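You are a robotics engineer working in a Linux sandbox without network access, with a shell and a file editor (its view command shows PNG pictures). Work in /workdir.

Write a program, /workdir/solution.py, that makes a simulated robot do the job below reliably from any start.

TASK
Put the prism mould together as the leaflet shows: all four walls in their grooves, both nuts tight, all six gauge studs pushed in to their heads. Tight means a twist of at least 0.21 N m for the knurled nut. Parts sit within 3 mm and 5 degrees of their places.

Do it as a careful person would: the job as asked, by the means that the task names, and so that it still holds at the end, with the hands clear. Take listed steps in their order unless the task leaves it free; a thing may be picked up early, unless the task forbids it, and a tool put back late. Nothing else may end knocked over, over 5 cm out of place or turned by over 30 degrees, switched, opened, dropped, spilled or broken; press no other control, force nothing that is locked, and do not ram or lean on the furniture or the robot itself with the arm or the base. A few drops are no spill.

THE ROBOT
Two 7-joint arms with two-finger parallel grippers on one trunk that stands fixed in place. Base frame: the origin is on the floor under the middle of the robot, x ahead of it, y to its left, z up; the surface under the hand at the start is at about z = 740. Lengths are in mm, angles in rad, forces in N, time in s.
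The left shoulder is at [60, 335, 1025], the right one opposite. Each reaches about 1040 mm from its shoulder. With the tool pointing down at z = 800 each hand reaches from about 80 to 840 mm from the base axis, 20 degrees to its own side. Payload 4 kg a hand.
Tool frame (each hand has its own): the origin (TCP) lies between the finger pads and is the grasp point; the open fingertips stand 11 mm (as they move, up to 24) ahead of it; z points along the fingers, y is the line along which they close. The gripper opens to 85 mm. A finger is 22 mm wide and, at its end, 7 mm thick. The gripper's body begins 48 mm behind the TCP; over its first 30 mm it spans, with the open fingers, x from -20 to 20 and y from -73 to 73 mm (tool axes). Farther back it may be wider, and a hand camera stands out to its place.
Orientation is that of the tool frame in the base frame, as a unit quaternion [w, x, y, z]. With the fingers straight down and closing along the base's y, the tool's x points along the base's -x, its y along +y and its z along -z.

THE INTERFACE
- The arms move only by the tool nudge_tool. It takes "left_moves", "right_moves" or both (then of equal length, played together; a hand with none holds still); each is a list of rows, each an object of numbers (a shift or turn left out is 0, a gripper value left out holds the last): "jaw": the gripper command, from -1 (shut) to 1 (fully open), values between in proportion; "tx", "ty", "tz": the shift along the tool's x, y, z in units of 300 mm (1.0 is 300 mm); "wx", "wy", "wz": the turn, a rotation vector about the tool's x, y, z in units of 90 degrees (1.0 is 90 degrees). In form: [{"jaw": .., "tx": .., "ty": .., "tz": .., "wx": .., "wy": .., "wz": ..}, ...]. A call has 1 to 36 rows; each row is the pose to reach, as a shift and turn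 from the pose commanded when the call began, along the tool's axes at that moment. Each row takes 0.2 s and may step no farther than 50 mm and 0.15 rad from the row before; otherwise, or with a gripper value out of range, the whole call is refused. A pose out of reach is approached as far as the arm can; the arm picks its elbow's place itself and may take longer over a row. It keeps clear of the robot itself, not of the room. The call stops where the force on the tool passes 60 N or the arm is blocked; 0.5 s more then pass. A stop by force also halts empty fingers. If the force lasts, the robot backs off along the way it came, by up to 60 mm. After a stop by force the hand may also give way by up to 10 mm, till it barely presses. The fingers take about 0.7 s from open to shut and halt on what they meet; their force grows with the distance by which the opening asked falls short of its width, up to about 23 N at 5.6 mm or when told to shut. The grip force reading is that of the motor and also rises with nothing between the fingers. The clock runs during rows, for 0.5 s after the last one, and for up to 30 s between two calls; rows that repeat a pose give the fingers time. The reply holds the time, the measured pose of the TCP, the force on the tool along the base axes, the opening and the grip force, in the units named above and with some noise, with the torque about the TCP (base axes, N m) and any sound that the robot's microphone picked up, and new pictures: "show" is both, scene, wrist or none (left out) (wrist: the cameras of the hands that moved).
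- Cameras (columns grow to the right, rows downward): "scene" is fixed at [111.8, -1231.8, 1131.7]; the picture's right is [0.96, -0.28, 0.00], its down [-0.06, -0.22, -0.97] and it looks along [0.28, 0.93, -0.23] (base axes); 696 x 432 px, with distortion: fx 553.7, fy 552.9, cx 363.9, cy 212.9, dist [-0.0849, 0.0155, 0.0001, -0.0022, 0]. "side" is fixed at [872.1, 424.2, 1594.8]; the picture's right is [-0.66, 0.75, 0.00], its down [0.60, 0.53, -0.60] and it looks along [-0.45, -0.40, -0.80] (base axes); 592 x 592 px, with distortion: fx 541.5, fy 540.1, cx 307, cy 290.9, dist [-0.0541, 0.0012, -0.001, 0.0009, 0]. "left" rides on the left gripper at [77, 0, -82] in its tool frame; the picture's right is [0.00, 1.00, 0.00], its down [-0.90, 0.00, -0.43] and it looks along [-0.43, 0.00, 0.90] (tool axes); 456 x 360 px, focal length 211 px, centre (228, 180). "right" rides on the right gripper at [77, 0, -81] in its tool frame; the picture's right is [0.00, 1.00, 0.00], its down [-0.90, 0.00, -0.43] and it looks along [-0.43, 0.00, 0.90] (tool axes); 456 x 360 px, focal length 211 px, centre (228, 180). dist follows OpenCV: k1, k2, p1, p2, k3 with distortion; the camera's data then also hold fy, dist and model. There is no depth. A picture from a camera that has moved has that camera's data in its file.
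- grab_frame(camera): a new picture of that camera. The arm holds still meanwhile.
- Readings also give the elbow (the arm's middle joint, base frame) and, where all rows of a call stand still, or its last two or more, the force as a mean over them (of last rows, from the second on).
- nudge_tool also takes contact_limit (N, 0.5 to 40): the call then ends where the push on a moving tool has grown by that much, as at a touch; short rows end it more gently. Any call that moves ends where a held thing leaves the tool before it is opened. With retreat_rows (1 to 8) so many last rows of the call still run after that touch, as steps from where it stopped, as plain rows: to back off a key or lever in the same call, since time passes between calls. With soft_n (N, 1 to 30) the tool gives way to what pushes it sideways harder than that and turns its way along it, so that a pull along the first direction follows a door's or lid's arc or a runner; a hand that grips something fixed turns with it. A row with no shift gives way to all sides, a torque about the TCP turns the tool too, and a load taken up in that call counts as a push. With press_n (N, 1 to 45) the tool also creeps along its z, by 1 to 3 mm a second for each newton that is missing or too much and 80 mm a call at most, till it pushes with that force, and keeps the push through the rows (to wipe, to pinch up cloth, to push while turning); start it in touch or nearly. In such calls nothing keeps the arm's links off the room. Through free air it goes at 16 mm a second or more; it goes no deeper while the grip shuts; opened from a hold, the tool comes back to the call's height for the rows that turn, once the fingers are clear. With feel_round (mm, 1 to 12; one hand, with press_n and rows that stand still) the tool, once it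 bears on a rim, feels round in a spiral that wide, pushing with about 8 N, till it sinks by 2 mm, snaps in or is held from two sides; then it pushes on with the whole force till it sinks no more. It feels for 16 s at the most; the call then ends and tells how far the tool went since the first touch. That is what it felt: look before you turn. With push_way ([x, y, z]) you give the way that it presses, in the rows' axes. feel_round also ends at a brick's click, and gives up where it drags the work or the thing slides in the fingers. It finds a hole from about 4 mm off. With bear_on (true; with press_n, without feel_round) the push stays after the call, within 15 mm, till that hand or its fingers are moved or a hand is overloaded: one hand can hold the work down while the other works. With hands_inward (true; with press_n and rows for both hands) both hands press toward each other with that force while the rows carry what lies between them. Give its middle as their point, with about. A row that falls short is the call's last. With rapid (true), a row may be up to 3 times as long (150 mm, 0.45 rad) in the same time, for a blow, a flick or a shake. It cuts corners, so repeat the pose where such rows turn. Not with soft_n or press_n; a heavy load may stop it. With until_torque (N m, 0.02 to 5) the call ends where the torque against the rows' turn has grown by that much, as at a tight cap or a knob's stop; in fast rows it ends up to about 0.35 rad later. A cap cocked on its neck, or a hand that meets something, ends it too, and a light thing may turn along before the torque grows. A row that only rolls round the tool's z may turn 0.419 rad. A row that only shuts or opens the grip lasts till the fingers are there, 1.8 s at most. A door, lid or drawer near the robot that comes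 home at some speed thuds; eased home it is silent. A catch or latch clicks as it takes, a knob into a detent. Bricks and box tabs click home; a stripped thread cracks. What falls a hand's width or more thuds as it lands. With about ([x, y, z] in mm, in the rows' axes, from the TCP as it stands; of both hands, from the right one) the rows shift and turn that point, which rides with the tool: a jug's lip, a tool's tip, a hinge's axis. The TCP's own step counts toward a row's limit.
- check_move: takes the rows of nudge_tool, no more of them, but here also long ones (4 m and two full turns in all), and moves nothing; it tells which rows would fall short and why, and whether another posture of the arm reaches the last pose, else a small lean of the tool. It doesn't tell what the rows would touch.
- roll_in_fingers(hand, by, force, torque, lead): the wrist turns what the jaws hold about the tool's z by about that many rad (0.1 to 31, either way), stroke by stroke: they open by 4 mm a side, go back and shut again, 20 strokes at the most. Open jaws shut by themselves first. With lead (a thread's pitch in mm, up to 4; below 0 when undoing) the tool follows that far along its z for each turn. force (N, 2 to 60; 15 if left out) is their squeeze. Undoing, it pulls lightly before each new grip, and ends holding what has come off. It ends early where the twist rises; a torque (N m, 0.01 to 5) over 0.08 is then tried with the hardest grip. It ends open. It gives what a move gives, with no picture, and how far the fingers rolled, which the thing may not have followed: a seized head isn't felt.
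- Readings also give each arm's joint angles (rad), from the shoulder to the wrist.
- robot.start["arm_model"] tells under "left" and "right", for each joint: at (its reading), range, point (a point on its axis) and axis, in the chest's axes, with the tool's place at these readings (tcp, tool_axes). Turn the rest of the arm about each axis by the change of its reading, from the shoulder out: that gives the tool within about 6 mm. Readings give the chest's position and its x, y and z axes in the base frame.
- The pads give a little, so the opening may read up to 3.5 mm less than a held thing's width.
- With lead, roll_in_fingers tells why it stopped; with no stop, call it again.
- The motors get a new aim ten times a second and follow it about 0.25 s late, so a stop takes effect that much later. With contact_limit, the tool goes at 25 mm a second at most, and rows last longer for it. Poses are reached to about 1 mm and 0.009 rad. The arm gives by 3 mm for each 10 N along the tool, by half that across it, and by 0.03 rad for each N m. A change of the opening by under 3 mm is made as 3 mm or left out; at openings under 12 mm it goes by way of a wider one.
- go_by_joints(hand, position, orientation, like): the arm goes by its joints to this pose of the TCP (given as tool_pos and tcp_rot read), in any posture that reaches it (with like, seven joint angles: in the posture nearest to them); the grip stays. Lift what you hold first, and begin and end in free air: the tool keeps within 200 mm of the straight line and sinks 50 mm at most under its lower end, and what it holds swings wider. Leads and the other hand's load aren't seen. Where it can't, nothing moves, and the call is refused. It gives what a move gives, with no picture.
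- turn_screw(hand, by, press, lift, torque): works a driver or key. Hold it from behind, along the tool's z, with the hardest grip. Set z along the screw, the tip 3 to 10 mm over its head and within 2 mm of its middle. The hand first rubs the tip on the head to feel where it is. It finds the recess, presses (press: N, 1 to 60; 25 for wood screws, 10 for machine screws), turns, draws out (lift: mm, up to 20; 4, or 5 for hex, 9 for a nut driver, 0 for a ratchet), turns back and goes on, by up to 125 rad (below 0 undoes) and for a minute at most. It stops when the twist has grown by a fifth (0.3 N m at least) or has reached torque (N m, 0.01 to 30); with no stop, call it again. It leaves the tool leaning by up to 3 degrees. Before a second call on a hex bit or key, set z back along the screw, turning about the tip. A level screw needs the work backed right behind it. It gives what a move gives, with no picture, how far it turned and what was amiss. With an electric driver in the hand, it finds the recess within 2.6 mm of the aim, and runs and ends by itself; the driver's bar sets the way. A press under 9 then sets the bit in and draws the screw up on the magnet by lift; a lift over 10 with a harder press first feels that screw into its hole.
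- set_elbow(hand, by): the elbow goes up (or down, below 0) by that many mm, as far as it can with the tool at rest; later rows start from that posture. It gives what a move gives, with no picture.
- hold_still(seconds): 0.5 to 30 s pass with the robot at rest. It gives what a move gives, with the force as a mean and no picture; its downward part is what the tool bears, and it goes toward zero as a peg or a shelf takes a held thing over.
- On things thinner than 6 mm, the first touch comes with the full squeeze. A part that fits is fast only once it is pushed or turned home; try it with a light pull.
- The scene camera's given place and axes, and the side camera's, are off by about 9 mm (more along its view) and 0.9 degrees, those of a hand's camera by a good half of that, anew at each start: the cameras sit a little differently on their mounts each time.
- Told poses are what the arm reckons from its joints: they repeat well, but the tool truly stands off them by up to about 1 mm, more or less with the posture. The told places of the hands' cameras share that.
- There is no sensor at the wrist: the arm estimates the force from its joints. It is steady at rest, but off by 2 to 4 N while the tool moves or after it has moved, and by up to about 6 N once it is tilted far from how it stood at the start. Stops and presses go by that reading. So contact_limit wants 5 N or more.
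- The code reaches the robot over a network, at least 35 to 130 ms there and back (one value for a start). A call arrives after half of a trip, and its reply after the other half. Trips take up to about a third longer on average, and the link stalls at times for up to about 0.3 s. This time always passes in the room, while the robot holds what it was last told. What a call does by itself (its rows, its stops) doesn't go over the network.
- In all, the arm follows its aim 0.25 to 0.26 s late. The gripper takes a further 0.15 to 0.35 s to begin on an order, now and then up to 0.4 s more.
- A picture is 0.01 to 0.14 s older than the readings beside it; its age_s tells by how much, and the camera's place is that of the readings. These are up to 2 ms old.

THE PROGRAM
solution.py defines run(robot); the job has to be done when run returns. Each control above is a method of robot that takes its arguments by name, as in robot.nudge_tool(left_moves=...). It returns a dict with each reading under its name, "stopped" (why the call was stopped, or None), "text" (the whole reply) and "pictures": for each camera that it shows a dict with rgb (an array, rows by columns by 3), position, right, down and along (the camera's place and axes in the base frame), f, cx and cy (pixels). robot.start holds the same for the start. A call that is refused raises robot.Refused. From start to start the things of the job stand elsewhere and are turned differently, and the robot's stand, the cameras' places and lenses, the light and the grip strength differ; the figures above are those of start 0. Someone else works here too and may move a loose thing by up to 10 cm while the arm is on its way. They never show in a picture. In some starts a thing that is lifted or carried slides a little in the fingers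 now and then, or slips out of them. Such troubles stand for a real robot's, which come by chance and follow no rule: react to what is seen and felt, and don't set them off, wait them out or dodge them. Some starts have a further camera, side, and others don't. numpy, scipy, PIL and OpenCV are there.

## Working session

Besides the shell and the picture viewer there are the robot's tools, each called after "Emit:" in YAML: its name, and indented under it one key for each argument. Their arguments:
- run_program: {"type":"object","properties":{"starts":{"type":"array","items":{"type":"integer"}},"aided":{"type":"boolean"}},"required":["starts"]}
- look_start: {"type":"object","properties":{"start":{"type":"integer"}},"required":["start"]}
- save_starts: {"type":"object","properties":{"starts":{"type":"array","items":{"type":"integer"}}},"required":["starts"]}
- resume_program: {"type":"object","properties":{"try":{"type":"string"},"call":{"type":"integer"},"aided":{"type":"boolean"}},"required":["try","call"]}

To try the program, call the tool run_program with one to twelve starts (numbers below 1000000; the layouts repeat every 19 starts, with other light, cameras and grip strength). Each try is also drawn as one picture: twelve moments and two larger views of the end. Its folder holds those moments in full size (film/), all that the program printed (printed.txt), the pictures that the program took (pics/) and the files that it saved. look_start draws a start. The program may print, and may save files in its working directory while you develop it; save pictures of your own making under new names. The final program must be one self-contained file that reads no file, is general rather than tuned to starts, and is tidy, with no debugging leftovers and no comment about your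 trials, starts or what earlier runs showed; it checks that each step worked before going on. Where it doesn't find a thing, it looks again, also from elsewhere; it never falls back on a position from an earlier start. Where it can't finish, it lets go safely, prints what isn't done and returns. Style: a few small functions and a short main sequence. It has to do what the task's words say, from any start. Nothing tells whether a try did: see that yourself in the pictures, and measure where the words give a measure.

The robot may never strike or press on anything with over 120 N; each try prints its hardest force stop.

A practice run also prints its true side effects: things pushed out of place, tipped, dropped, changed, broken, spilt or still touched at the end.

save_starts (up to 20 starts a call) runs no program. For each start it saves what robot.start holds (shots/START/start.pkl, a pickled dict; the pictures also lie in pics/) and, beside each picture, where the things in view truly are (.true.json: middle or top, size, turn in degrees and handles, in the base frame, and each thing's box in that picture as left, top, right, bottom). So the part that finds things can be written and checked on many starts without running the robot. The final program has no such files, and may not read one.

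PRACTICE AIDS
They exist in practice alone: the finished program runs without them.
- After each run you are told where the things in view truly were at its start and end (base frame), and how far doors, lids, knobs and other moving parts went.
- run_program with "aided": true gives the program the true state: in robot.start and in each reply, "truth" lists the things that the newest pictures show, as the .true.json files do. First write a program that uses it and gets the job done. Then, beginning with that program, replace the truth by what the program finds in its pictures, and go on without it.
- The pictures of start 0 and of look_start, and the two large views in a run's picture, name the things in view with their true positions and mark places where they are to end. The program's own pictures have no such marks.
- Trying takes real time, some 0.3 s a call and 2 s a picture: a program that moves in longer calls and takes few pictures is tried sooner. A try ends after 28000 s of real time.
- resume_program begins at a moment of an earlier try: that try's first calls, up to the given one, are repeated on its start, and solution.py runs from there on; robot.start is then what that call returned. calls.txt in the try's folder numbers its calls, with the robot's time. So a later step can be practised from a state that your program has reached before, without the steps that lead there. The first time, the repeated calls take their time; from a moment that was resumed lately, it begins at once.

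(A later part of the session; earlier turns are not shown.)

```bash
cd /workdir; cat src/c_vision.py src/d_hand.py
```

```text
# ---------------------------------------------------------------- seeing

CAMERA_MOUNT = shift(76.8, 0, -81.5) @ turn("y", -25.47) @ turn("z", 90)
ORIENTATIONS, RIVAL_EDGES = 12, 3


class View:
    """One picture of a hand's camera."""

    def __init__(self, hand, picture):
        self.hand, self.focal = hand, picture["f"]
        self.centre = np.array([picture["cx"], picture["cy"]]) - 0.5
        axes = Rotation.from_matrix(np.c_[picture["right"], picture["down"], picture["along"]])
        self.told = frame(axes.as_matrix(), picture["position"]) @ inv(CAMERA_MOUNT)
        self.rgb = np.asarray(picture["rgb"], np.float32)
        self.free = self.beside_hand(hand.opening)

    @property
    def tool(self):
        return shift(*self.hand.bias) @ self.told

    @property
    def camera(self):
        return self.tool @ self.hand.mount

    def pixels(self, seen):
        """Pixels of points given in the camera's frame."""
        return seen[..., :2] / np.maximum(seen[..., 2:], 5) * self.focal + self.centre

    def project(self, points):
        return self.pixels(apply(inv(self.camera), points))

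    def ground(self, pixels, height):
        """Where the pixels' rays meet a level plane; far away if they do not."""
        flat = (np.asarray(pixels, float) - self.centre) / self.focal
        rays = np.c_[flat, np.ones(len(flat))] @ self.camera[:3, :3].T
        return self.camera[:3, 3] + rays * (height - self.camera[2, 3]) / np.minimum(rays[:, 2:], -0.02)

    def index(self, pixels):
        """Row and column of pixels; those outside the picture fall on its border, which is not free."""
        whole = np.clip(np.rint(pixels), 0, np.array(self.rgb.shape[1::-1]) - 1).astype(int)
        return whole[..., 1], whole[..., 0]

    def beside_hand(self, opening):
        covered = np.zeros(self.rgb.shape[:2], np.uint8)
        for piece in hand_pieces(opening + 1)[:-4]:
            corners = self.pixels(apply(inv(self.hand.mount), piece.reshape(-1, 3)))
            cv2.fillConvexPoly(covered, cv2.convexHull(np.rint(corners).astype(np.int32)), 1)
        covered[[0, -1]] = covered[:, [0, -1]] = 1
        return cv2.dilate(covered, np.ones((7, 7) if self.hand.calibrated else (17, 17))) == 0

    def cover(self, thing):
        """Leave out the part of the picture that a thing takes up."""
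        covered = np.zeros(self.free.shape, np.uint8)
        for box in thing.shape.boxes:
            corners = self.project(apply(thing.pose, list(itertools.product(*(box + [[-2], [2]]).T))))
            cv2.fillConvexPoly(covered, cv2.convexHull(np.rint(corners).astype(np.int32)), 1)
        self.free = self.free & (cv2.dilate(covered, np.ones((5, 5))) == 0)

    @cached_property
    def table_colours(self):
        grid = np.mgrid[380:740:10, -600:600:10, TABLE:TABLE + 1].reshape(3, -1).T
        where = self.index(self.project(grid))
        colours = self.rgb[where][self.free[where]]
        return 1 + (colours if len(colours) > 100 else self.rgb[self.free])

    @cached_property
    def balanced(self):
        """The picture scaled so that the table top is 1 in each colour."""
        first = self.hand.first_view.table_colours
        tint = np.median(first / first.mean(1, keepdims=True), 0)
        return (self.rgb + 1) / np.float32(tint * np.percentile(self.table_colours.mean(1), 75))

    @cached_property
    def channels(self):
        """Lightness and stretched colour differences, which tell steel from a shadow."""
        return self.balanced @ np.float32([(100, 500, -100), (100, 0, 200), (100, -500, -100)])

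    @cached_property
    def colours(self):
        rgb = cv2.GaussianBlur(self.balanced, (0, 0), 0.8)
        warmth, light = np.log(rgb[..., 0] / rgb[..., 2]), rgb.mean(2)
        return {"blue": warmth < -0.2, "brass": warmth > 0.35, "steel": (warmth > 0.03) & (warmth < 0.27),
                "dark": (abs(warmth - 0.05) < 0.2) & (light < 0.68), "paper": (warmth > 0.03) & (light > 0.6),
                "table": (abs(warmth) < 0.05) & (light > 0.65)}

    @cached_property
    def edges(self):
        """For each direction of an edge's normal, how clearly such an edge runs near each pixel."""
        smooth = cv2.GaussianBlur(self.channels, (0, 0), 0.9)
        dy, dx = np.gradient(smooth, axis=(0, 1))
        xx, xy, yy = dot(dx, dx), dot(dx, dy), dot(dy, dy)
        angles = np.arange(ORIENTATIONS) * np.pi / ORIENTATIONS
        slopes = [np.sqrt(abs(c * c * xx + 2 * c * s * xy + s * s * yy))
                  for c, s in zip(np.cos(angles).tolist(), np.sin(angles).tolist())]
        maps = []
        for k, slope in enumerate(slopes):
            ridge = slope - np.maximum(1.3 * slopes[k - ORIENTATIONS // 2], cv2.GaussianBlur(slope, (0, 0), 2.5))
            maps.append(cv2.dilate(np.clip(ridge / 4 * 255, 0, 255).astype(np.uint8), np.ones((2, 2))))
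        return np.array(maps)

    @cached_property
    def segments(self):
        images = self.channels[..., 0] * 0.7, cv2.GaussianBlur(self.channels[..., 1], (0, 0), 0.8) + 128
        found = [cv2.createLineSegmentDetector(quant=1.2).detect(np.uint8(image.clip(0, 255)))[0] for image in images]
        lines = np.vstack([np.zeros((0, 2, 2))] + [part.reshape(-1, 2, 2) for part in found if part is not None])
        return lines[self.free[self.index(lines.mean(1))] & (norm(lines[:, 0] - lines[:, 1], axis=1) > 14)]

    def find_edges(self, pixels, normals, reach):
        """How far along each normal the clearest few edges of the picture lie, and how strong they are."""
        steps = np.arange(-reach - 2, reach + 2.1, 0.25)
        lines = pixels[:, None] + steps[:, None] * normals[:, None]
        along = normals[:, None, ::-1] * (-1, 1)
        profile = sum(cv2.remap(self.channels, (lines + k * along).astype(np.float32), None, cv2.INTER_CUBIC,
                                borderMode=cv2.BORDER_REPLICATE) for k in (-1, 0, 1))
        slope = norm(gaussian_filter1d(profile, 2.4, axis=1, order=1), axis=2) * 4 / 3
        before, peak, after = slope[:, :-2], slope[:, 1:-1], slope[:, 2:]
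        strength = peak * (peak > before) * (peak >= after)
        offset = steps[1:-1] + 0.125 * (before - after) / np.minimum(before - 2 * peak + after, -1e-6)
        best = np.arange(len(pixels))[:, None], np.argsort(-strength, axis=1)[:, :RIVAL_EDGES]
        return offset[best].clip(-99, 99), strength[best]


def visible_edges(thing, view, others):
    """The thing's edge samples that the view shows: points, outward normals in the picture,
    weights, and whether they lie on the outline."""
    samples, eye = thing.shape.samples, view.camera[:3, 3]
    point, along, face1, face2 = (samples[:, k:k + 3] for k in (0, 3, 6, 9))
    ray = unit(apply(inv(thing.pose), eye) - point)
    outline = (dot(ray, face1) > 0) != (dot(ray, face2) > 0)
    weight = np.where(outline, 1, 0.7 * samples[:, 12] * (dot(ray, face1) > 0))
    out = unit(np.cross(along, ray))
    out *= np.where(dot(out, face1 + face2) < 0, -1, 1)[:, None]
    point = point - out * (thing.shape.bevel * outline * np.maximum(dot(out, face1 + face2) - 1, 0))[:, None]
    points = apply(thing.pose, point)
    pixels = view.project(points)
    tangent = unit(view.project(apply(thing.pose, point + 0.1 * along)) - pixels)
    normals = tangent[:, ::-1] * (-1, 1)
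    normals *= np.sign(dot(normals, view.project(apply(thing.pose, point + 0.1 * out)) - pixels))[:, None]
    keep = (weight > 0) & view.free[view.index(pixels)] & (abs(dot(along, ray)) < 0.97)
    keep[keep] = ~thing.hides(points[keep], eye, -0.25 - thing.shape.bevel)
    for other in others:
        if other is not thing:
            keep[keep] = ~other.hides(points[keep], eye, 0.0)
    points, pixels, normals, weight, outline = (a[keep] for a in (points, pixels, normals, weight, outline))
    gaps = pixels[:, None] - pixels
    across, sideways = abs(dot(gaps, normals[:, None])), norm(gaps, axis=2)
    crowded = ((across > 0.5) & (across < 3) & (sideways < 3 * across) & (abs(normals @ normals.T) > 0.95)).any(1)
    return points, normals, weight * np.where(crowded, 0.3 * outline, 1), outline


def measure_edges(things, view, others, reach):
    """For the things' edge samples in a view: how far off the picture's edges lie, how clear they are,
    the samples' weights, points and normals, and whether they lie on the outline."""
    points, normals, weight, outline = map(np.concatenate, zip(
        *(visible_edges(thing, view, [*things, *others]) for thing in things)))
    offset = strength = np.zeros((0, RIVAL_EDGES))
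    if len(points):
        offset, strength = view.find_edges(view.project(points), normals, reach)
    return offset, np.clip((strength - 3) / 9, 0, 1) * np.sqrt((strength + 1) / (strength[:, :1] + 1)), \
        weight, points, normals, outline


def edge_slopes(body, view, points, normals, outline):
    """How the edges move in the picture with the body's pose, the camera's mount and the glow round outlines."""
    to_camera, local = inv(view.camera) @ body, apply(inv(body), points)
    seen = apply(to_camera, local)
    slope = np.c_[normals, -dot(normals, seen[:, :2]) / seen[:, 2]] * view.focal / seen[:, 2:]
    turned = slope @ to_camera[:3, :3]
    return np.c_[turned, np.cross(local, turned), -slope, -np.cross(seen, slope), outline]


def best_step(slopes, offset, clarity, weight, state, reach):
    """The step that brings most samples onto edges, tried from several beginnings, and the share found.
    Steps and state are in units of the expected spread."""
    unity = np.eye(len(state))
    scatter = np.linalg.cholesky(inv(unity + slopes.T @ slopes / (len(slopes) + 1) * (3 / reach) ** 2))
    steps = np.random.default_rng(0).normal(size=(int(6 * reach) if reach > 2 else 1, len(state))) @ scatter.T
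    steps[0] = 0
    for width in np.geomspace(0.6 + 0.3 * reach, 0.4 + 0.08 * reach, 7):
        error = offset - (steps @ slopes.T)[..., None]
        nearness = 1 / (1 + (error / width) ** 2)
        merit = clarity * nearness
        trust = weight[:, None] * merit * nearness * (merit == merit.max(2, keepdims=True)) / 0.7 ** 2
        steps += np.linalg.solve((slopes.T * trust.sum(2)[:, None]) @ slopes + unity,
                                 (dot(trust, error) @ slopes - state - steps)[..., None])[..., 0]
    best = np.argmax(merit.max(2) @ weight - dot(state + steps, state + steps))
    found = (np.minimum(2 * clarity, 1) * (abs(error[best]) < 0.9)).max(1)
    return steps[best], found @ weight / (weight.sum() + 8)


def fit(things, views, sigma, about=None, others=(), reaches=(4, 2, 1.3), mount_sigma=None):
    """Move the things, as one body, till their edges fall on those in the pictures.

    sigma says how far they may be off along and about the axes of the frame `about`. With
    mount_sigma the camera's mount is fitted too. Returns the share of the edges that were found.
    """
    hand = views[0].hand
    about = upright(things[0].pose) if about is None else about
    local, mount = [inv(about) @ thing.pose for thing in things], hand.mount
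    prior = np.r_[sigma, np.zeros(6) if mount_sigma is None else mount_sigma, 0.25]
    state, body = np.zeros(13), about
    for reach in reaches:
        measured = [measure_edges(things, view, others, reach) for view in views]
        slopes = np.vstack([edge_slopes(body, view, *m[3:]) for view, m in zip(views, measured)]) * prior
        offset, clarity, weight = (np.concatenate([m[k] for m in measured]) for k in range(3))
        step, share = best_step(slopes, offset - slopes[:, 12:] * state[12], clarity, weight, state, reach)
        state += step
        body, hand.mount = about @ twist(state[:6] * prior[:6]), mount @ twist(state[6:12] * prior[6:12])
        for thing, pose in zip(things, local):
            thing.pose = body @ pose
    return share


def upright(pose):
    """The level frame at a pose, with its x axis turned as that of the pose."""
    return shift(*pose[:3, 3]) @ turn("z", np.arctan2(pose[1, 0], pose[0, 0]) / DEG)


def likeness(shape, poses, views, count=130):
    """For each pose, how well the pictures show the shape's edges and colour there (0 to 1)."""
    samples = shape.samples[np.random.default_rng(0).permutation(len(shape.samples))[:count]].astype(np.float32)
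    point, along, face1, face2 = (samples[:, k:k + 3] for k in (0, 3, 6, 9))
    sums = np.zeros((4, len(poses)))
    for view, first in itertools.product(views, range(0, len(poses), 1000)):
        relative = (inv(view.camera) @ poses[first:first + 1000]).astype(np.float32)
        rotation, origin = relative[:, :3, :3].transpose(0, 2, 1), relative[:, None, :3, 3]
        eye = -(rotation @ relative[:, :3, 3:])[..., 0]
        front1, front2 = eye @ face1.T > dot(point, face1), eye @ face2.T > dot(point, face2)
        seen, tangent = point @ rotation + origin, along @ rotation
        tangent = tangent[..., :2] * seen[..., 2:] - seen[..., :2] * tangent[..., 2:]
        direction = np.rint(np.arctan2(tangent[..., 0], -tangent[..., 1]) / np.pi * ORIENTATIONS).astype(int)
        where = view.index(view.pixels(seen))
        weight = np.where(front1 != front2, 1, 0.5 * samples[:, 12] * front1) * view.free[where]
        inside = view.index(view.pixels(shape.top @ rotation + origin))
        nearness = (300 / np.maximum(origin[:, 0, 2], 200)) ** 2
        sums[:, first:first + 1000] += nearness * np.array([
            dot(weight, view.edges[(direction % ORIENTATIONS, *where)]) / 255, weight.sum(1),
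            (view.colours[shape.colour][inside] & view.free[inside]).sum(1), view.free[inside].sum(1)])
    return sums[0] / (sums[1] + 0.03 * count) * np.minimum(1, 1.5 * sums[2] / (sums[3] + 0.5))


def level_poses(positions, yaws):
    poses = np.tile(np.eye(4), (len(yaws), 1, 1))
    poses[:, :2, 3] = positions[:, :2]
    poses[:, 0, 0] = poses[:, 1, 1] = np.cos(yaws)
    poses[:, 1, 0], poses[:, 0, 1] = np.sin(yaws), -np.sin(yaws)
    return poses


def on_table(points):
    return (points[..., 0] > 230) & (points[..., 0] < 1000) & (abs(points[..., 1]) < 750)


def guesses_from_lines(shape, rest, view):
    """Poses of a long thing in which one of its long edges lies on a line of the picture."""
    low, high = shape.boxes[:, 0].min(0), shape.boxes[0, 1]
    if shape is PLATE:
        high = -low
    positions, yaws = [], []
    for _, y, z in apply(rest, [(0, y, z) for y in (low[1], high[1]) for z in (low[2], high[2])]):
        for a, b in view.ground(view.segments.reshape(-1, 2), z).reshape(-1, 2, 3):
            length = norm(b - a)
            if 0.5 * high[0] < length < 2.2 * high[0] and on_table(a) and on_table(b):
                play = max(high[0] - length / 2, 0) + 3
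                for d in (unit(b - a), unit(a - b)):
                    for slide in np.linspace(-play, play, 2 + int(play / 2.5)):
                        positions.append((a + b) / 2 + slide * d - y * np.array([-d[1], d[0], 0]))
                        yaws.append(np.arctan2(d[1], d[0]))
    return level_poses(np.reshape(positions, (-1, 3)), yaws) @ rest


def guesses_from_blobs(shape, rest, view):
    """Poses of a small thing at each patch of its colour."""
    _, _, stats, centres = cv2.connectedComponentsWithStats(np.uint8(view.colours[shape.colour] & view.free))
    places = view.ground(centres, rest[2, 3])
    area = stats[:, cv2.CC_STAT_AREA] * (norm(places - view.camera[:3, 3], axis=1) / view.focal) ** 2
    places = places[(area > 120) & (area < 2500) & on_table(places)]
    yaws = np.arange(0, 360, 360 if shape is NUT and rest[2, 2] ** 2 > 0.5 else 10) * DEG
    return level_poses(np.repeat(places, len(yaws), 0), np.tile(yaws, len(places))) @ rest


def find(shape, rests, views, count, others=(), least=0.4):
    """Up to `count` things of this shape, lying in one of the given ways, the clearest first."""
    guess = guesses_from_blobs if shape.colour == "brass" else guesses_from_lines
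    poses = []
    for view in views:
        guesses = np.concatenate([guess(shape, rest, view) for rest in rests])
        poses.append(guesses[np.argsort(-likeness(shape, guesses, [view], 60))[:400]])
    poses = np.concatenate(poses)
    scores, rivals = likeness(shape, poses, views), []
    while len(rivals) < 3 * count + 3 and len(poses) and scores.max() > 0.4 * least:
        thing = Thing(shape, poses[scores.argmax()])
        offsets = inv(thing.pose) @ poses
        alike = (norm(offsets[:, :3, 3] / (3, 1, 1), axis=1) < 5) & (offsets[:, 0, 0] > 0.9)
        if shape is WALL or shape is BASE:
            alike = norm(offsets[:, :3, 3] / (3, 1, 1), axis=1) < 5
        poses, scores = poses[~alike], scores[~alike]
        share = fit([thing], views, spread((5, 4, 0.2), (0, 0, 6)), others=others, reaches=(3, 2, 1.3))
        rivals.append((np.sqrt(share * likeness(shape, thing.pose[None], views, 600)[0]), thing))
    found = []
    for score, thing in sorted(rivals, key=lambda rival: -rival[0]):
        body = apply(thing.pose, shape.inside)
        thing.score = score
        if score > least and all(other.distance(body).min() > 0 for other in [*found, *others]):
            found.append(thing)
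    return found[:count]


# ---------------------------------------------------------------- arms

UPPER_ARM, FOREARM, WRIST_TO_TCP, LONGEST_SPAN = 420.8, 314.3, 309.5, 728.0
FULL_OPENING = 85.0


def split_turn(pose):
    """A tool's orientation as a yaw (degrees) and a lean from straight down (rotation vector)."""
    axis = np.cross((0, 0, -1), pose[:3, 2])
    lean = unit(axis) * np.arccos(np.clip(-pose[2, 2], -1, 1))
    upright = Rotation.from_rotvec(-lean).as_matrix() @ pose[:3, :3]
    return np.arctan2(-upright[1, 0], -upright[0, 0]) / DEG, lean


def tool_pose(position, yaw, lean=(0, 0, 0)):
    return twist(np.r_[position, lean]) @ turn("z", yaw) @ DOWN


def between(a, b, mm=40.0, radians=0.13, windings=0, ease=False):
    """Poses from a to b in a straight line, in steps no longer than those given."""
    (yaw_a, lean_a), (yaw_b, lean_b) = split_turn(a), split_turn(b)
    swing = (yaw_b - yaw_a + 180) % 360 - 180 + 360 * windings
    count = max(norm(b[:3, 3] - a[:3, 3]) / mm, (abs(swing) * DEG + norm(lean_b - lean_a)) / radians)
    steps = np.ones(max(1, int(np.ceil(count))))
    if ease and len(steps) > 1:
        steps = np.r_[0.4, steps, 0.4]
    return [tool_pose(a[:3, 3] + s * (b[:3, 3] - a[:3, 3]), yaw_a + s * swing, lean_a + s * (lean_b - lean_a))
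            for s in np.cumsum(steps) / steps.sum()]


class Hand:
    """One arm with its gripper and camera."""

    def __init__(self, robot, side):
        self.robot, self.side = robot, side
        self.sign = 1 if side == "left" else -1
        self.shoulder = np.add(robot.start["chest position"], robot.start["arm_model"][side]["point"][1])
        self.reply = robot.start
        self.mount, self.bias, self.calibrated = CAMERA_MOUNT, np.zeros(3), False
        self.offsets = []
        self.held = self.grip = self.gripped_at = None
        self.first_view = self.view()
        self.aim = self.pose

    def read(self, name):
        return np.array(self.reply[f"{self.side}_{name}"])

    def told_pose(self):
        w, x, y, z = self.read("tcp_rot")
        return frame(Rotation.from_quat([x, y, z, w]).as_matrix(), self.read("tool_pos"))

    @property
    def pose(self):
        """The tool's pose, made to agree with the told places of its camera."""
        told, offset = self.told_pose(), np.mean(self.offsets[-12:], 0)
        return frame(twist(offset)[:3, :3] @ told[:3, :3], told[:3, 3] + offset[:3] + self.bias)

    @property
    def opening(self):
        return float(self.read("grip_width"))

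    @property
    def force(self):
        return self.read("ft_force")

    def view(self):
        view, told = View(self, self.reply["pictures"][self.side]), self.told_pose()
        self.offsets.append(twist_of(frame(view.told[:3, :3] @ told[:3, :3].T, view.told[:3, 3] - told[:3, 3])))
        return view

    def nudge(self, steps, opening=None, **options):
        """Play poses given relative to the tool; tells whether they ran without a stop."""
        rows = []
        for step in steps:
            v = twist_of(step) / np.repeat([300, np.pi / 2], 3)
            rows.append(dict(zip(("tx", "ty", "tz", "wx", "wy", "wz"), v.tolist())))
            if opening is not None:
                rows[-1]["jaw"] = float(np.clip(2 * opening / FULL_OPENING - 1, -1, 1))
        self.reply = self.robot.nudge_tool(**{f"{self.side}_moves": rows}, **options)
        self.track(self.aim @ steps[-1])
        if self.held and self.opening < self.gripped_at - 5:
            part, self.held = self.held, None
            part.pose = self.pose @ inv(self.grip)
            raise Trouble(f"the {part.shape.name} slipped out")
        return not self.reply["stopped"]

    def track(self, aim):
        """Keep a smoothed estimate of the commanded pose, which the arm follows in coarse steps."""
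        distance, angle = apart(aim, self.pose)
        if distance > 3 or angle > 1.2 or self.reply["stopped"]:
            self.aim = self.pose
        else:
            self.aim = aim @ twist(twist_of(inv(aim) @ self.pose) * np.repeat([0.4, 0.2], 3))

    def look(self):
        self.nudge([np.eye(4)], show="wrist")
        return self.view()

    def set_opening(self, opening):
        self.nudge([np.eye(4)] * 2, opening)

    def follow(self, path, opening=None, **options):
        """Go through poses given in the base frame; tells whether the last one was reached."""
        for chunk in np.array_split(path, -(-len(path) // 36)):
            if not self.nudge(inv(self.aim) @ chunk, opening, **options):
                return False
            distance, angle = apart(self.pose, chunk[-1])
            if distance > 6 or angle > 3:
                return False
        return True

    def move(self, target, mm=40.0, radians=0.13, **options):
        return self.follow(between(self.aim, target, mm, radians, ease=True), **options)

    def within_reach(self, pose):
        """The pose, leaned away from the shoulder as far as it takes to reach it."""
        outward = np.cross((0, 0, -1), unit(np.r_[(pose[:3, 3] - self.shoulder)[:2], 0]))
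        for lean in np.arange(0, 45, 0.5):
            leaned = frame(twist(np.r_[0, 0, 0, outward * lean * DEG])[:3, :3] @ pose[:3, :3], pose[:3, 3])
            if self.posture(leaned)[0] < LONGEST_SPAN:
                break
        return leaned

    def posture(self, pose):
        """With the elbow up: the shoulder's distance to the wrist, the wrist's bend and its spin."""
        axis = pose[:3, 2]
        span = pose[:3, 3] - WRIST_TO_TCP * axis - self.shoulder
        length = norm(span)
        along = span / length
        up = unit(np.array([0, 0, 1.0]) - along * along[2])
        cosine = np.clip((length ** 2 + FOREARM ** 2 - UPPER_ARM ** 2) / (2 * length * FOREARM), -1, 1)
        forearm = along * cosine - up * np.sqrt(1 - cosine ** 2)
        spin = np.arctan2(forearm @ pose[:3, 1], forearm @ pose[:3, 0])
        return length, np.arccos(forearm @ axis), -spin

    def strain(self, pose):
        """How awkward a pose is for the arm: 0 is easy, infinite is out of reach."""
        length, bend, spin = self.posture(pose)
        if not 270 < length < LONGEST_SPAN + 8 or not 0.25 < bend < 1.95 or abs(spin) > 2.88:
            return np.inf
        return (max(0, length - 690) / 12 + 20 * (length > LONGEST_SPAN)
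                + max(0, abs(spin) - 2.5) * 4 + max(0, bend - 1.8) * 10)

    def sweep(self, corners):
        """A path through the poses that turns the way round which the last joint allows."""
        spin = self.sign * self.read("joint angles")[6]
        path, here = [], self.aim
        for corner in corners:
            options = []
            for windings in (0, -1, 1):
                leg = between(here, corner, windings=windings, ease=True)
                spins = np.unwrap([spin] + [self.posture(pose)[2] for pose in [here] + leg])
                options.append((abs(spins[-1]), spins[-1], leg))
            _, spin, leg = min(options, key=lambda option: option[0])
            path, here = path + leg, corner
        return path
```

```bash
cd /workdir; cat src/e_bench.py src/f_handle.py
```

```text
# ---------------------------------------------------------------- knowing the table

RESTS = {BASE: [shift(z=TABLE + BASE_THICKNESS)], LEAFLET: [shift(z=TABLE + 132.7) @ turn("x", 59.3)],
         PLATE: [shift(z=TABLE + 20)], WALL: [shift(z=TABLE + 20), shift(z=TABLE + 26)],
         NUT: [shift(z=TABLE + 9.7)], STUD: [shift(z=TABLE + 7)]}
COUNTS = {LEAFLET: 1, PLATE: 2, WALL: 4, NUT: 2, STUD: 6}
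MOUNT_PLAY = spread((5, 5, 5), (0.6, 0.6, 0.6))
OVER_ALL = TABLE + 82


class Bench:
    """The two hands and what is known of the things on the table."""

    def __init__(self, robot):
        self.robot = robot
        self.hands = [Hand(robot, "right"), Hand(robot, "left")]
        self.things, self.overviews = [], []

    @property
    def base(self):
        return self.things[0]

    @property
    def mould(self):
        return [thing for thing in self.things if thing.placed]

    def loose(self, shape):
        return [thing for thing in self.things if thing.shape is shape and not thing.placed]

    def other(self, hand):
        return self.hands[hand is self.hands[0]]

    def bare(self, points):
        """Whether the pictures show empty table at all of these points."""
        votes = np.zeros(len(points))
        for view in self.overviews:
            where = view.index(view.project(points))
            votes += view.free[where] * np.where(view.colours["table"][where], 1, -0.5)
        return (votes > 0).all()

    def clearance(self, points, but=None):
        """The least distance from the points to the table top or to a thing."""
        least = points[:, 2].min() - TABLE
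        for thing in self.things:
            near = norm(points - thing.at, axis=1) < norm(thing.shape.boxes, axis=2).max() + 30
            if thing is not but and near.any():
                least = min(least, thing.distance(points[near]).min())
        return least


def carried_points(hand):
    """Points of the hand and of what it holds, in the tool's frame."""
    points = hand_points(round(hand.opening) if hand.held else FULL_OPENING)
    if hand.held:
        points = np.vstack([points, apply(inv(hand.grip), hand.held.shape.samples[:, :3])])
    return points


def raised(hand, pose, floor=OVER_ALL):
    """The pose, lifted till the hand and its load are above the floor."""
    return hand.within_reach(shift(z=max(0, floor - apply(pose, carried_points(hand))[:, 2].min())) @ pose)


def travel(bench, hand, target, opening=None):
    """Bring the tool to a pose over the top of everything, going round the leaflet if need be."""
    def drawn_back(pose):
        return shift(x=min(0, 520 - pose[0, 3])) @ pose

    points = carried_points(hand)
    if not hand.move(raised(hand, hand.aim), 20):
        raise Trouble("the hand is held back")
    for floor, detour in ((OVER_ALL, False), (OVER_ALL, True), (OVER_ALL + 100, True), (OVER_ALL + 200, True)):
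        start, end = raised(hand, hand.aim, floor), raised(hand, target, floor)
        path = hand.sweep([start, drawn_back(start), drawn_back(end), end] if detour else [end])
        if min(bench.clearance(apply(pose, points), hand.held) for pose in path) > 7:
            break
    else:
        raise Trouble("there is no free way for the hand")
    if not hand.follow(path + between(end, target, 25, ease=True), opening):
        raise Trouble("the arm did not get where it was sent")


def take_over(bench, hand):
    """Get the other hand out of the way."""
    other = bench.other(hand)
    parking = tool_pose((380, other.sign * 520, 1060), other.sign * 80)
    if apart(other.pose, parking)[0] > 20:
        travel(bench, other, parking, FULL_OPENING)


def view_of(bench, hand, point, distance, yaw):
    """A picture of a point from about the given distance and side."""
    outward = np.cross((0, 0, -1), unit(np.r_[(point - hand.shoulder)[:2], 0]))
    options = []
    for swing, lean in itertools.product((0, 20, -20, 40, -40, 70, -70), (0, 10, 20, 30, 40)):
        pose = tool_pose((0, 0, 0), yaw + swing, outward * lean * DEG)
        pose[:3, 3] = point - apply(pose @ CAMERA_MOUNT, unit(np.array([0, -0.33, 1])) * distance)
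        if bench.clearance(apply(pose, carried_points(hand))) > 25:
            options.append((hand.strain(pose) + abs(swing) / 20 + lean / 10, len(options), pose))
    if not options or min(options)[0] == np.inf:
        return []
    travel(bench, hand, min(options)[2], None if hand.held else FULL_OPENING)
    return [hand.look()]


def side_views(bench, hand, offsets):
    """Pictures from where the hand is and from either side of that."""
    middle, views = hand.aim, []
    sideways = unit(middle[:3, 1] * (1, 1, 0))
    for offset in offsets:
        pose = hand.within_reach(shift(*sideways * offset) @ middle)
        if offset == 0 or bench.clearance(apply(pose, carried_points(hand)), hand.held) > 5:
            hand.move(pose, 20)
            views.append(hand.look())
    return views


def overview(bench, hand, swing=0):
    """Pictures of the hand's half of the table."""
    take_over(bench, hand)
    stations = ((460, 430, 90), (720, 420, 40), (720, 130, 0), (430, 170, 90))
    return [view for x, y, yaw in stations
            for view in view_of(bench, hand, np.array([x, hand.sign * y, TABLE]), 385, hand.sign * (yaw + swing))]


def find_base(views):
    """The base, seen by a camera that is not yet calibrated."""
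    hand, trials = views[0].hand, []
    guesses = [thing for view in views for thing in find(BASE, RESTS[BASE], [view], 1, least=0.3)]
    for guess, quarter in itertools.product(sorted(guesses, key=lambda t: -t.score)[:4], (0, 90)):
        pose = guess.pose @ turn("z", quarter)
        share = fit([Thing(BASE, pose)], views, spread((10, 10, 0.3), (0, 0, 3)),
                    reaches=(10, 7, 5, 3, 2, 1.3), mount_sigma=MOUNT_PLAY)
        trials.append((share, len(trials), pose))
        hand.mount = CAMERA_MOUNT
    if not trials:
        raise Trouble("the base is not in sight")
    return Thing(BASE, max(trials)[2])


def calibrate(bench, hand):
    """Find how the camera sits on the hand by looking at the base from all sides."""
    views = [hand.first_view] + overview(bench, hand)
    base = find_base(views)
    for yaw in (20, 110, 200, 280):
        views += view_of(bench, hand, base.at, 290, hand.sign * yaw)
    share = fit([base], views, spread((10, 10, 0.3), (0, 0, 3)),
                reaches=(20, 14, 10, 7, 5, 3, 2, 1.3, 1.3), mount_sigma=MOUNT_PLAY)
    print("calibrate", hand.side, share, base.at)
    if share < 0.8:
        raise Trouble("the pictures of the base do not agree")
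    hand.calibrated = base.placed = True
    bench.things = bench.things or [base]
    hand.bias = (bench.base.at - base.at) * (1, 1, 0)
    hand.aim = hand.pose
    return views


def take_stock(bench, views, shapes):
    """Find the things of these shapes that are not on the mould yet."""
    bench.overviews = views
    bench.things = [thing for thing in bench.things if thing.placed or thing.shape not in shapes]
    for shape in shapes:
        missing = COUNTS[shape] - sum(thing.shape is shape for thing in bench.things)
        bench.things += find(shape, RESTS[shape], views, missing, bench.things, 0.55)
        print("stock", shape.name, [(t.at.round(), round(t.score, 2)) for t in bench.loose(shape)])


def see_mould(bench, views):
    """Measure where the mould stands, and tell how well the pictures agree with that."""
    base, parts = bench.base, bench.mould
    before, local = base.pose, [inv(base.pose) @ part.pose for part in parts]
    level = shift(z=RESTS[BASE][0][2, 3] - base.at[2]) @ upright(base.pose)
    group = [Thing(part.shape, level @ pose) for part, pose in zip(parts, local) if part.shape in (BASE, PLATE)]
    others = [thing for thing in bench.things if thing is not views[0].hand.held
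              and not (thing.placed and thing.shape in (BASE, PLATE))]
    share = fit(group, views, spread((1, 1, 1), (0.15, 0.15, 0.3)), others=others)
    for part, pose in zip(parts, local):
        part.pose = group[0].pose @ pose
    print("mould", share, fmt(inv(before) @ base.pose), base.at)
    return share


def survey(bench):
    take_stock(bench, [view for hand in bench.hands for view in calibrate(bench, hand)], COUNTS)


def look_round(bench, swing):
    """Find the mould and the loose parts anew."""
    views = [view for hand in bench.hands for view in overview(bench, hand, swing)]
    see_mould(bench, views)
    take_stock(bench, views, (PLATE, WALL, NUT, STUD))
# ---------------------------------------------------------------- choosing grips

WIDTHS = {PLATE: 16, WALL: 10, NUT: 27.6, STUD: 15}
GAP = 14
DOUBTS = {PLATE: 0.5, WALL: (1.2, 1, 3.5), NUT: 1.0, STUD: 1.0}


def fingertips_at(x, z, pitch, opening):
    """The tool's pose with its fingertips at a point, leaning about the line along which they close."""
    return shift(x, 0, z) @ turn("y", pitch) @ DOWN @ shift(z=-fingertip(opening))


def grips(shape):
    """Ways to hold a part, as (cost, the tool's pose in the part's frame)."""
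    ways = []
    for pitch in (0, 7, -7, 14, -14, 21, -21, 28, -28):
        corner = 11 * np.sin(abs(pitch) * DEG)
        if shape is NUT:
            ways.append((abs(pitch), fingertips_at(0, max(-6, corner - 7.5), pitch, WIDTHS[NUT])))
        elif shape is STUD:
            grip = fingertips_at(-3.5 - max(pitch, 0) * 0.42, corner - 4.7, pitch, WIDTHS[STUD])
            ways += [(abs(pitch) / 7, grip @ turn("z", yaw)) for yaw in (0, 180)]
        else:
            for yaw, slide in itertools.product((0, 180) if shape is PLATE else (0,), (0, -12, 12)):
                grip = fingertips_at(slide + 8 * (shape is WALL) - 1.2 * corner * np.sign(pitch), 6, pitch, WIDTHS[shape])
                ways.append((abs(pitch) / 7 + abs(slide) / 4, turn("z", yaw) @ grip))
    return ways


def twins(shape, pose):
    """The poses that are as good as this one, each with a cost."""
    if shape is STUD:
        return [(abs(roll) / 15, pose @ turn("x", roll)) for roll in range(-30, 31, 10)]
    yaws = {PLATE: (0,), WALL: (0, 180), NUT: range(0, 360, 15)}[shape]
    return [(0, pose @ turn("z", yaw)) for yaw in yaws]


def approaches(shape, grip):
    """The tool's poses at a part that end in this grip, once the fingers have turned the part square."""
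    pad = {PLATE: 13, WALL: 13, STUD: 0, NUT: 0}[shape]
    rolls = {NUT: (0,), STUD: (0, 4, -4, 8, -8)}.get(shape, (0, 6, -6, 12, -12))
    return [(abs(roll) / 2 + price, twin @ shift(z=pad + abs(roll) / 4) @ turn("x", roll) @ shift(z=-pad) @ grip)
            for roll in rolls for price, twin in twins(shape, np.eye(4))[3 if shape is STUD else 0:4 if shape is STUD else None]]


def effort(bench, hand, part, tool, rise):
    """What it costs to have the opened hand at a part; infinite if it cannot be there."""
    strain = max(hand.strain(tool), hand.strain(shift(z=rise) @ tool))
    if strain == np.inf:
        return strain
    points = apply(tool, hand_points(WIDTHS[part.shape] + GAP))
    room = bench.clearance(points[points[:, 2] > TABLE + 8], part)
    return strain + max(0, 6 - room) * (part.shape is not STUD or room < 2) if room > 1 else np.inf


def cheapest(options):
    return min(options, key=lambda option: option[0], default=(np.inf,))


def deliveries(bench, part, pose, rise):
    """The ways to leave a part at a pose, as (cost, hand, grip, goal); a camera over the mould is liked best."""
    options = []
    for hand, (cost, grip) in itertools.product(bench.hands, grips(part.shape)):
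        price, goal = cheapest((price + effort(bench, hand, part, goal @ grip, rise)
                                + norm((goal @ grip @ CAMERA_MOUNT)[:2, 3] - bench.base.at[:2]) / 100, goal)
                               for price, goal in twins(part.shape, pose))
        if price < np.inf:
            options.append((cost + price, hand, grip, goal))
    return sorted(options, key=lambda option: option[0])


def best_move(bench, part, start, ways):
    """The cheapest of these deliveries for a part lying at a pose, as (cost, part, hand, approach, goal)."""
    best = (np.inf,)
    for cost, hand, grip, goal in ways:
        for price, approach in approaches(part.shape, grip):
            if cost + price < best[0]:
                best = cheapest([best, (cost + price + effort(bench, hand, part, start @ approach, 12),
                                        part, hand, approach, goal)])
    return best


def free_spots(bench, part, near=(430, 0)):
    """Poses in which the part could lie on bare table, the nearest to a point first."""
    half = part.shape.boxes[0, 1, :2] + (20, 35)
    patch = np.array([(x, y, 0) for x in np.linspace(-half[0], half[0], 9) for y in np.linspace(-half[1], half[1], 5)])
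    spots = itertools.product(range(380, 730, 35), range(-490, 500, 35))
    for x, y in sorted(spots, key=lambda spot: norm(np.subtract(spot, near))):
        for yaw in (0, 90, 180, 270):
            pose = shift(x, y) @ turn("z", yaw)
            points = apply(shift(z=TABLE) @ pose, patch)
            if bench.clearance(points + (0, 0, 12), part) > 11 and bench.bare(points):
                yield pose @ RESTS[part.shape][0]


def plan(bench, place):
    """The next move toward filling a place: straight there, or to a spot from where it can go there."""
    parts = bench.loose(place.shape)
    if not parts:
        raise Trouble(f"no loose {place.shape.name} is in sight")
    ways = deliveries(bench, parts[0], bench.base.pose @ place.seat, 0 if place.shape is STUD else place.mouths[0] - 4)
    if place.shape is NUT:
        ways = [way for way in ways if way[2][2, 2] < -0.999]
    direct = cheapest(best_move(bench, part, part.pose, ways) for part in parts)
    relay = (np.inf,)
    for part in parts[:3]:
        for spot in itertools.islice(free_spots(bench, part), 24 if ways and direct[0] > ways[0][0] + 6 else 0):
            onward = best_move(bench, part, spot, ways)[0] + 4
            if onward + 1 < min(direct[0], relay[0] - 2):
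                cost, *move = best_move(bench, part, part.pose, deliveries(bench, part, spot, 20))
                relay = cheapest([relay, (cost + onward, *move)])
    best = cheapest([direct, relay])
    print("plan", place.shape.name, direct[0], relay[0])
    if best[0] == np.inf:
        raise Trouble(f"no hand can take a {place.shape.name} to its place")
    return best is direct, best[1:]


# ---------------------------------------------------------------- holding

def look_closely(bench, hand, part):
    """Measure a loose part from just above it."""
    views = side_views(bench, hand, (38, -38, 0) if part.shape is WALL else (0,))
    others = [thing for thing in bench.things if thing is not part]
    found = cheapest((norm(thing.at - part.at), thing) for thing in find(part.shape, RESTS[part.shape], views, 2, others, 0.55))
    if found[0] > 12:
        raise Trouble(f"the {part.shape.name} is no longer where it was")
    before = part.pose
    part.pose = found[1].pose
    if part.shape is NUT or part.shape is WALL:
        part.pose = cheapest((apart(before, twin)[1], twin) for _, twin in twins(part.shape, part.pose))[1]
    print("close look", found[1].score, fmt(inv(before) @ part.pose))
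    if apart(before, part.pose)[1] > 15:
        raise Trouble(f"the {part.shape.name} has been turned")


def squared(pose):
    """A part's pose in the tool's frame after the fingers have pressed it square and central."""
    x, y = unit(pose[:3, 0] * (1, 0, 1)), np.array([0, np.sign(pose[1, 1]), 0])
    return frame(np.c_[x, y, np.cross(x, y)], pose[:3, 3] * (1, 0, 1))


def pick(bench, hand, part, approach):
    take_over(bench, hand)
    travel(bench, hand, hand.within_reach(shift(z=76) @ part.pose @ approach), FULL_OPENING)
    look_closely(bench, hand, part)
    width, target = WIDTHS[part.shape], part.pose @ approach
    hand.move(hand.within_reach(target @ shift(z=-36)), 15, opening=width + GAP)
    hand.set_opening(width + GAP)
    if not hand.move(target, 5, contact_limit=10):
        raise Trouble("the fingers met something")
    hand.set_opening(0)
    print("gripped", hand.opening, hand.read("gripper_force"), fmt(inv(target) @ hand.pose))
    if not width - 3 < hand.opening < width + 3:
        raise Trouble(f"the fingers missed the {part.shape.name}")
    hand.held, hand.grip, hand.gripped_at = part, inv(squared(inv(hand.pose) @ part.pose)), hand.opening
    hand.grip = measure_grip(bench, hand, hand.look(), spread((2, 0.8, 0.1), (0.1, 0.05, 0.4)))
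    hand.move(hand.within_reach(shift(z=25) @ hand.pose), 6)


def measure_grip(bench, hand, view, sigma):
    """The tool's pose in the frame of the held part, as a picture shows it."""
    part = Thing(hand.held.shape, view.tool @ inv(hand.grip))
    before = part.pose
    about = frame(part.pose[:3, :3], apply(view.tool, (0, 0, 16)))
    share = fit([part], [view], sigma, about=about, others=bench.mould, reaches=(6, 3, 2, 1.3))
    print("held", share, fmt(inv(before) @ part.pose), hand.opening, hand.force)
    return inv(part.pose) @ view.tool


def see_held(bench, hand, views):
    """Follow the part if it has moved in the fingers by more than a picture's doubt, and mask it in the views."""
    part = hand.held
    grip = measure_grip(bench, hand, views[-1], spread((1.5 if part.shape in BARS else 0.1, 0.2, 1.5), (0.1, 1.5, 0.15)))
    ends = part.shape.boxes[0] * (1, 0, 0)
    if (abs(apply(hand.grip @ inv(grip), ends) - ends) > DOUBTS[part.shape]).any():
        print("   moved")
        hand.grip = grip
    for view in views:
        part.pose = view.tool @ inv(hand.grip)
        view.cover(part)


def let_go(hand):
    """Open the fingers and draw them away."""
    part, hand.held = hand.held, None
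    if part:
        part.pose = hand.pose @ inv(hand.grip)
    hand.set_opening(WIDTHS[part.shape] + GAP if part else hand.opening + 8)
    hand.move(hand.within_reach(hand.aim @ shift(z=-24)), 8)


def set_down(bench, hand, spot):
    travel(bench, hand, hand.within_reach(shift(z=50) @ spot @ hand.grip))
    see_held(bench, hand, [hand.look()])
    if hand.move(hand.within_reach(shift(z=6) @ spot @ hand.grip), 5, contact_limit=8):
        hand.move(shift(z=-1.5) @ spot @ hand.grip, 1.5, contact_limit=6)
    part = hand.held
    let_go(hand)
    part.pose = spot
```

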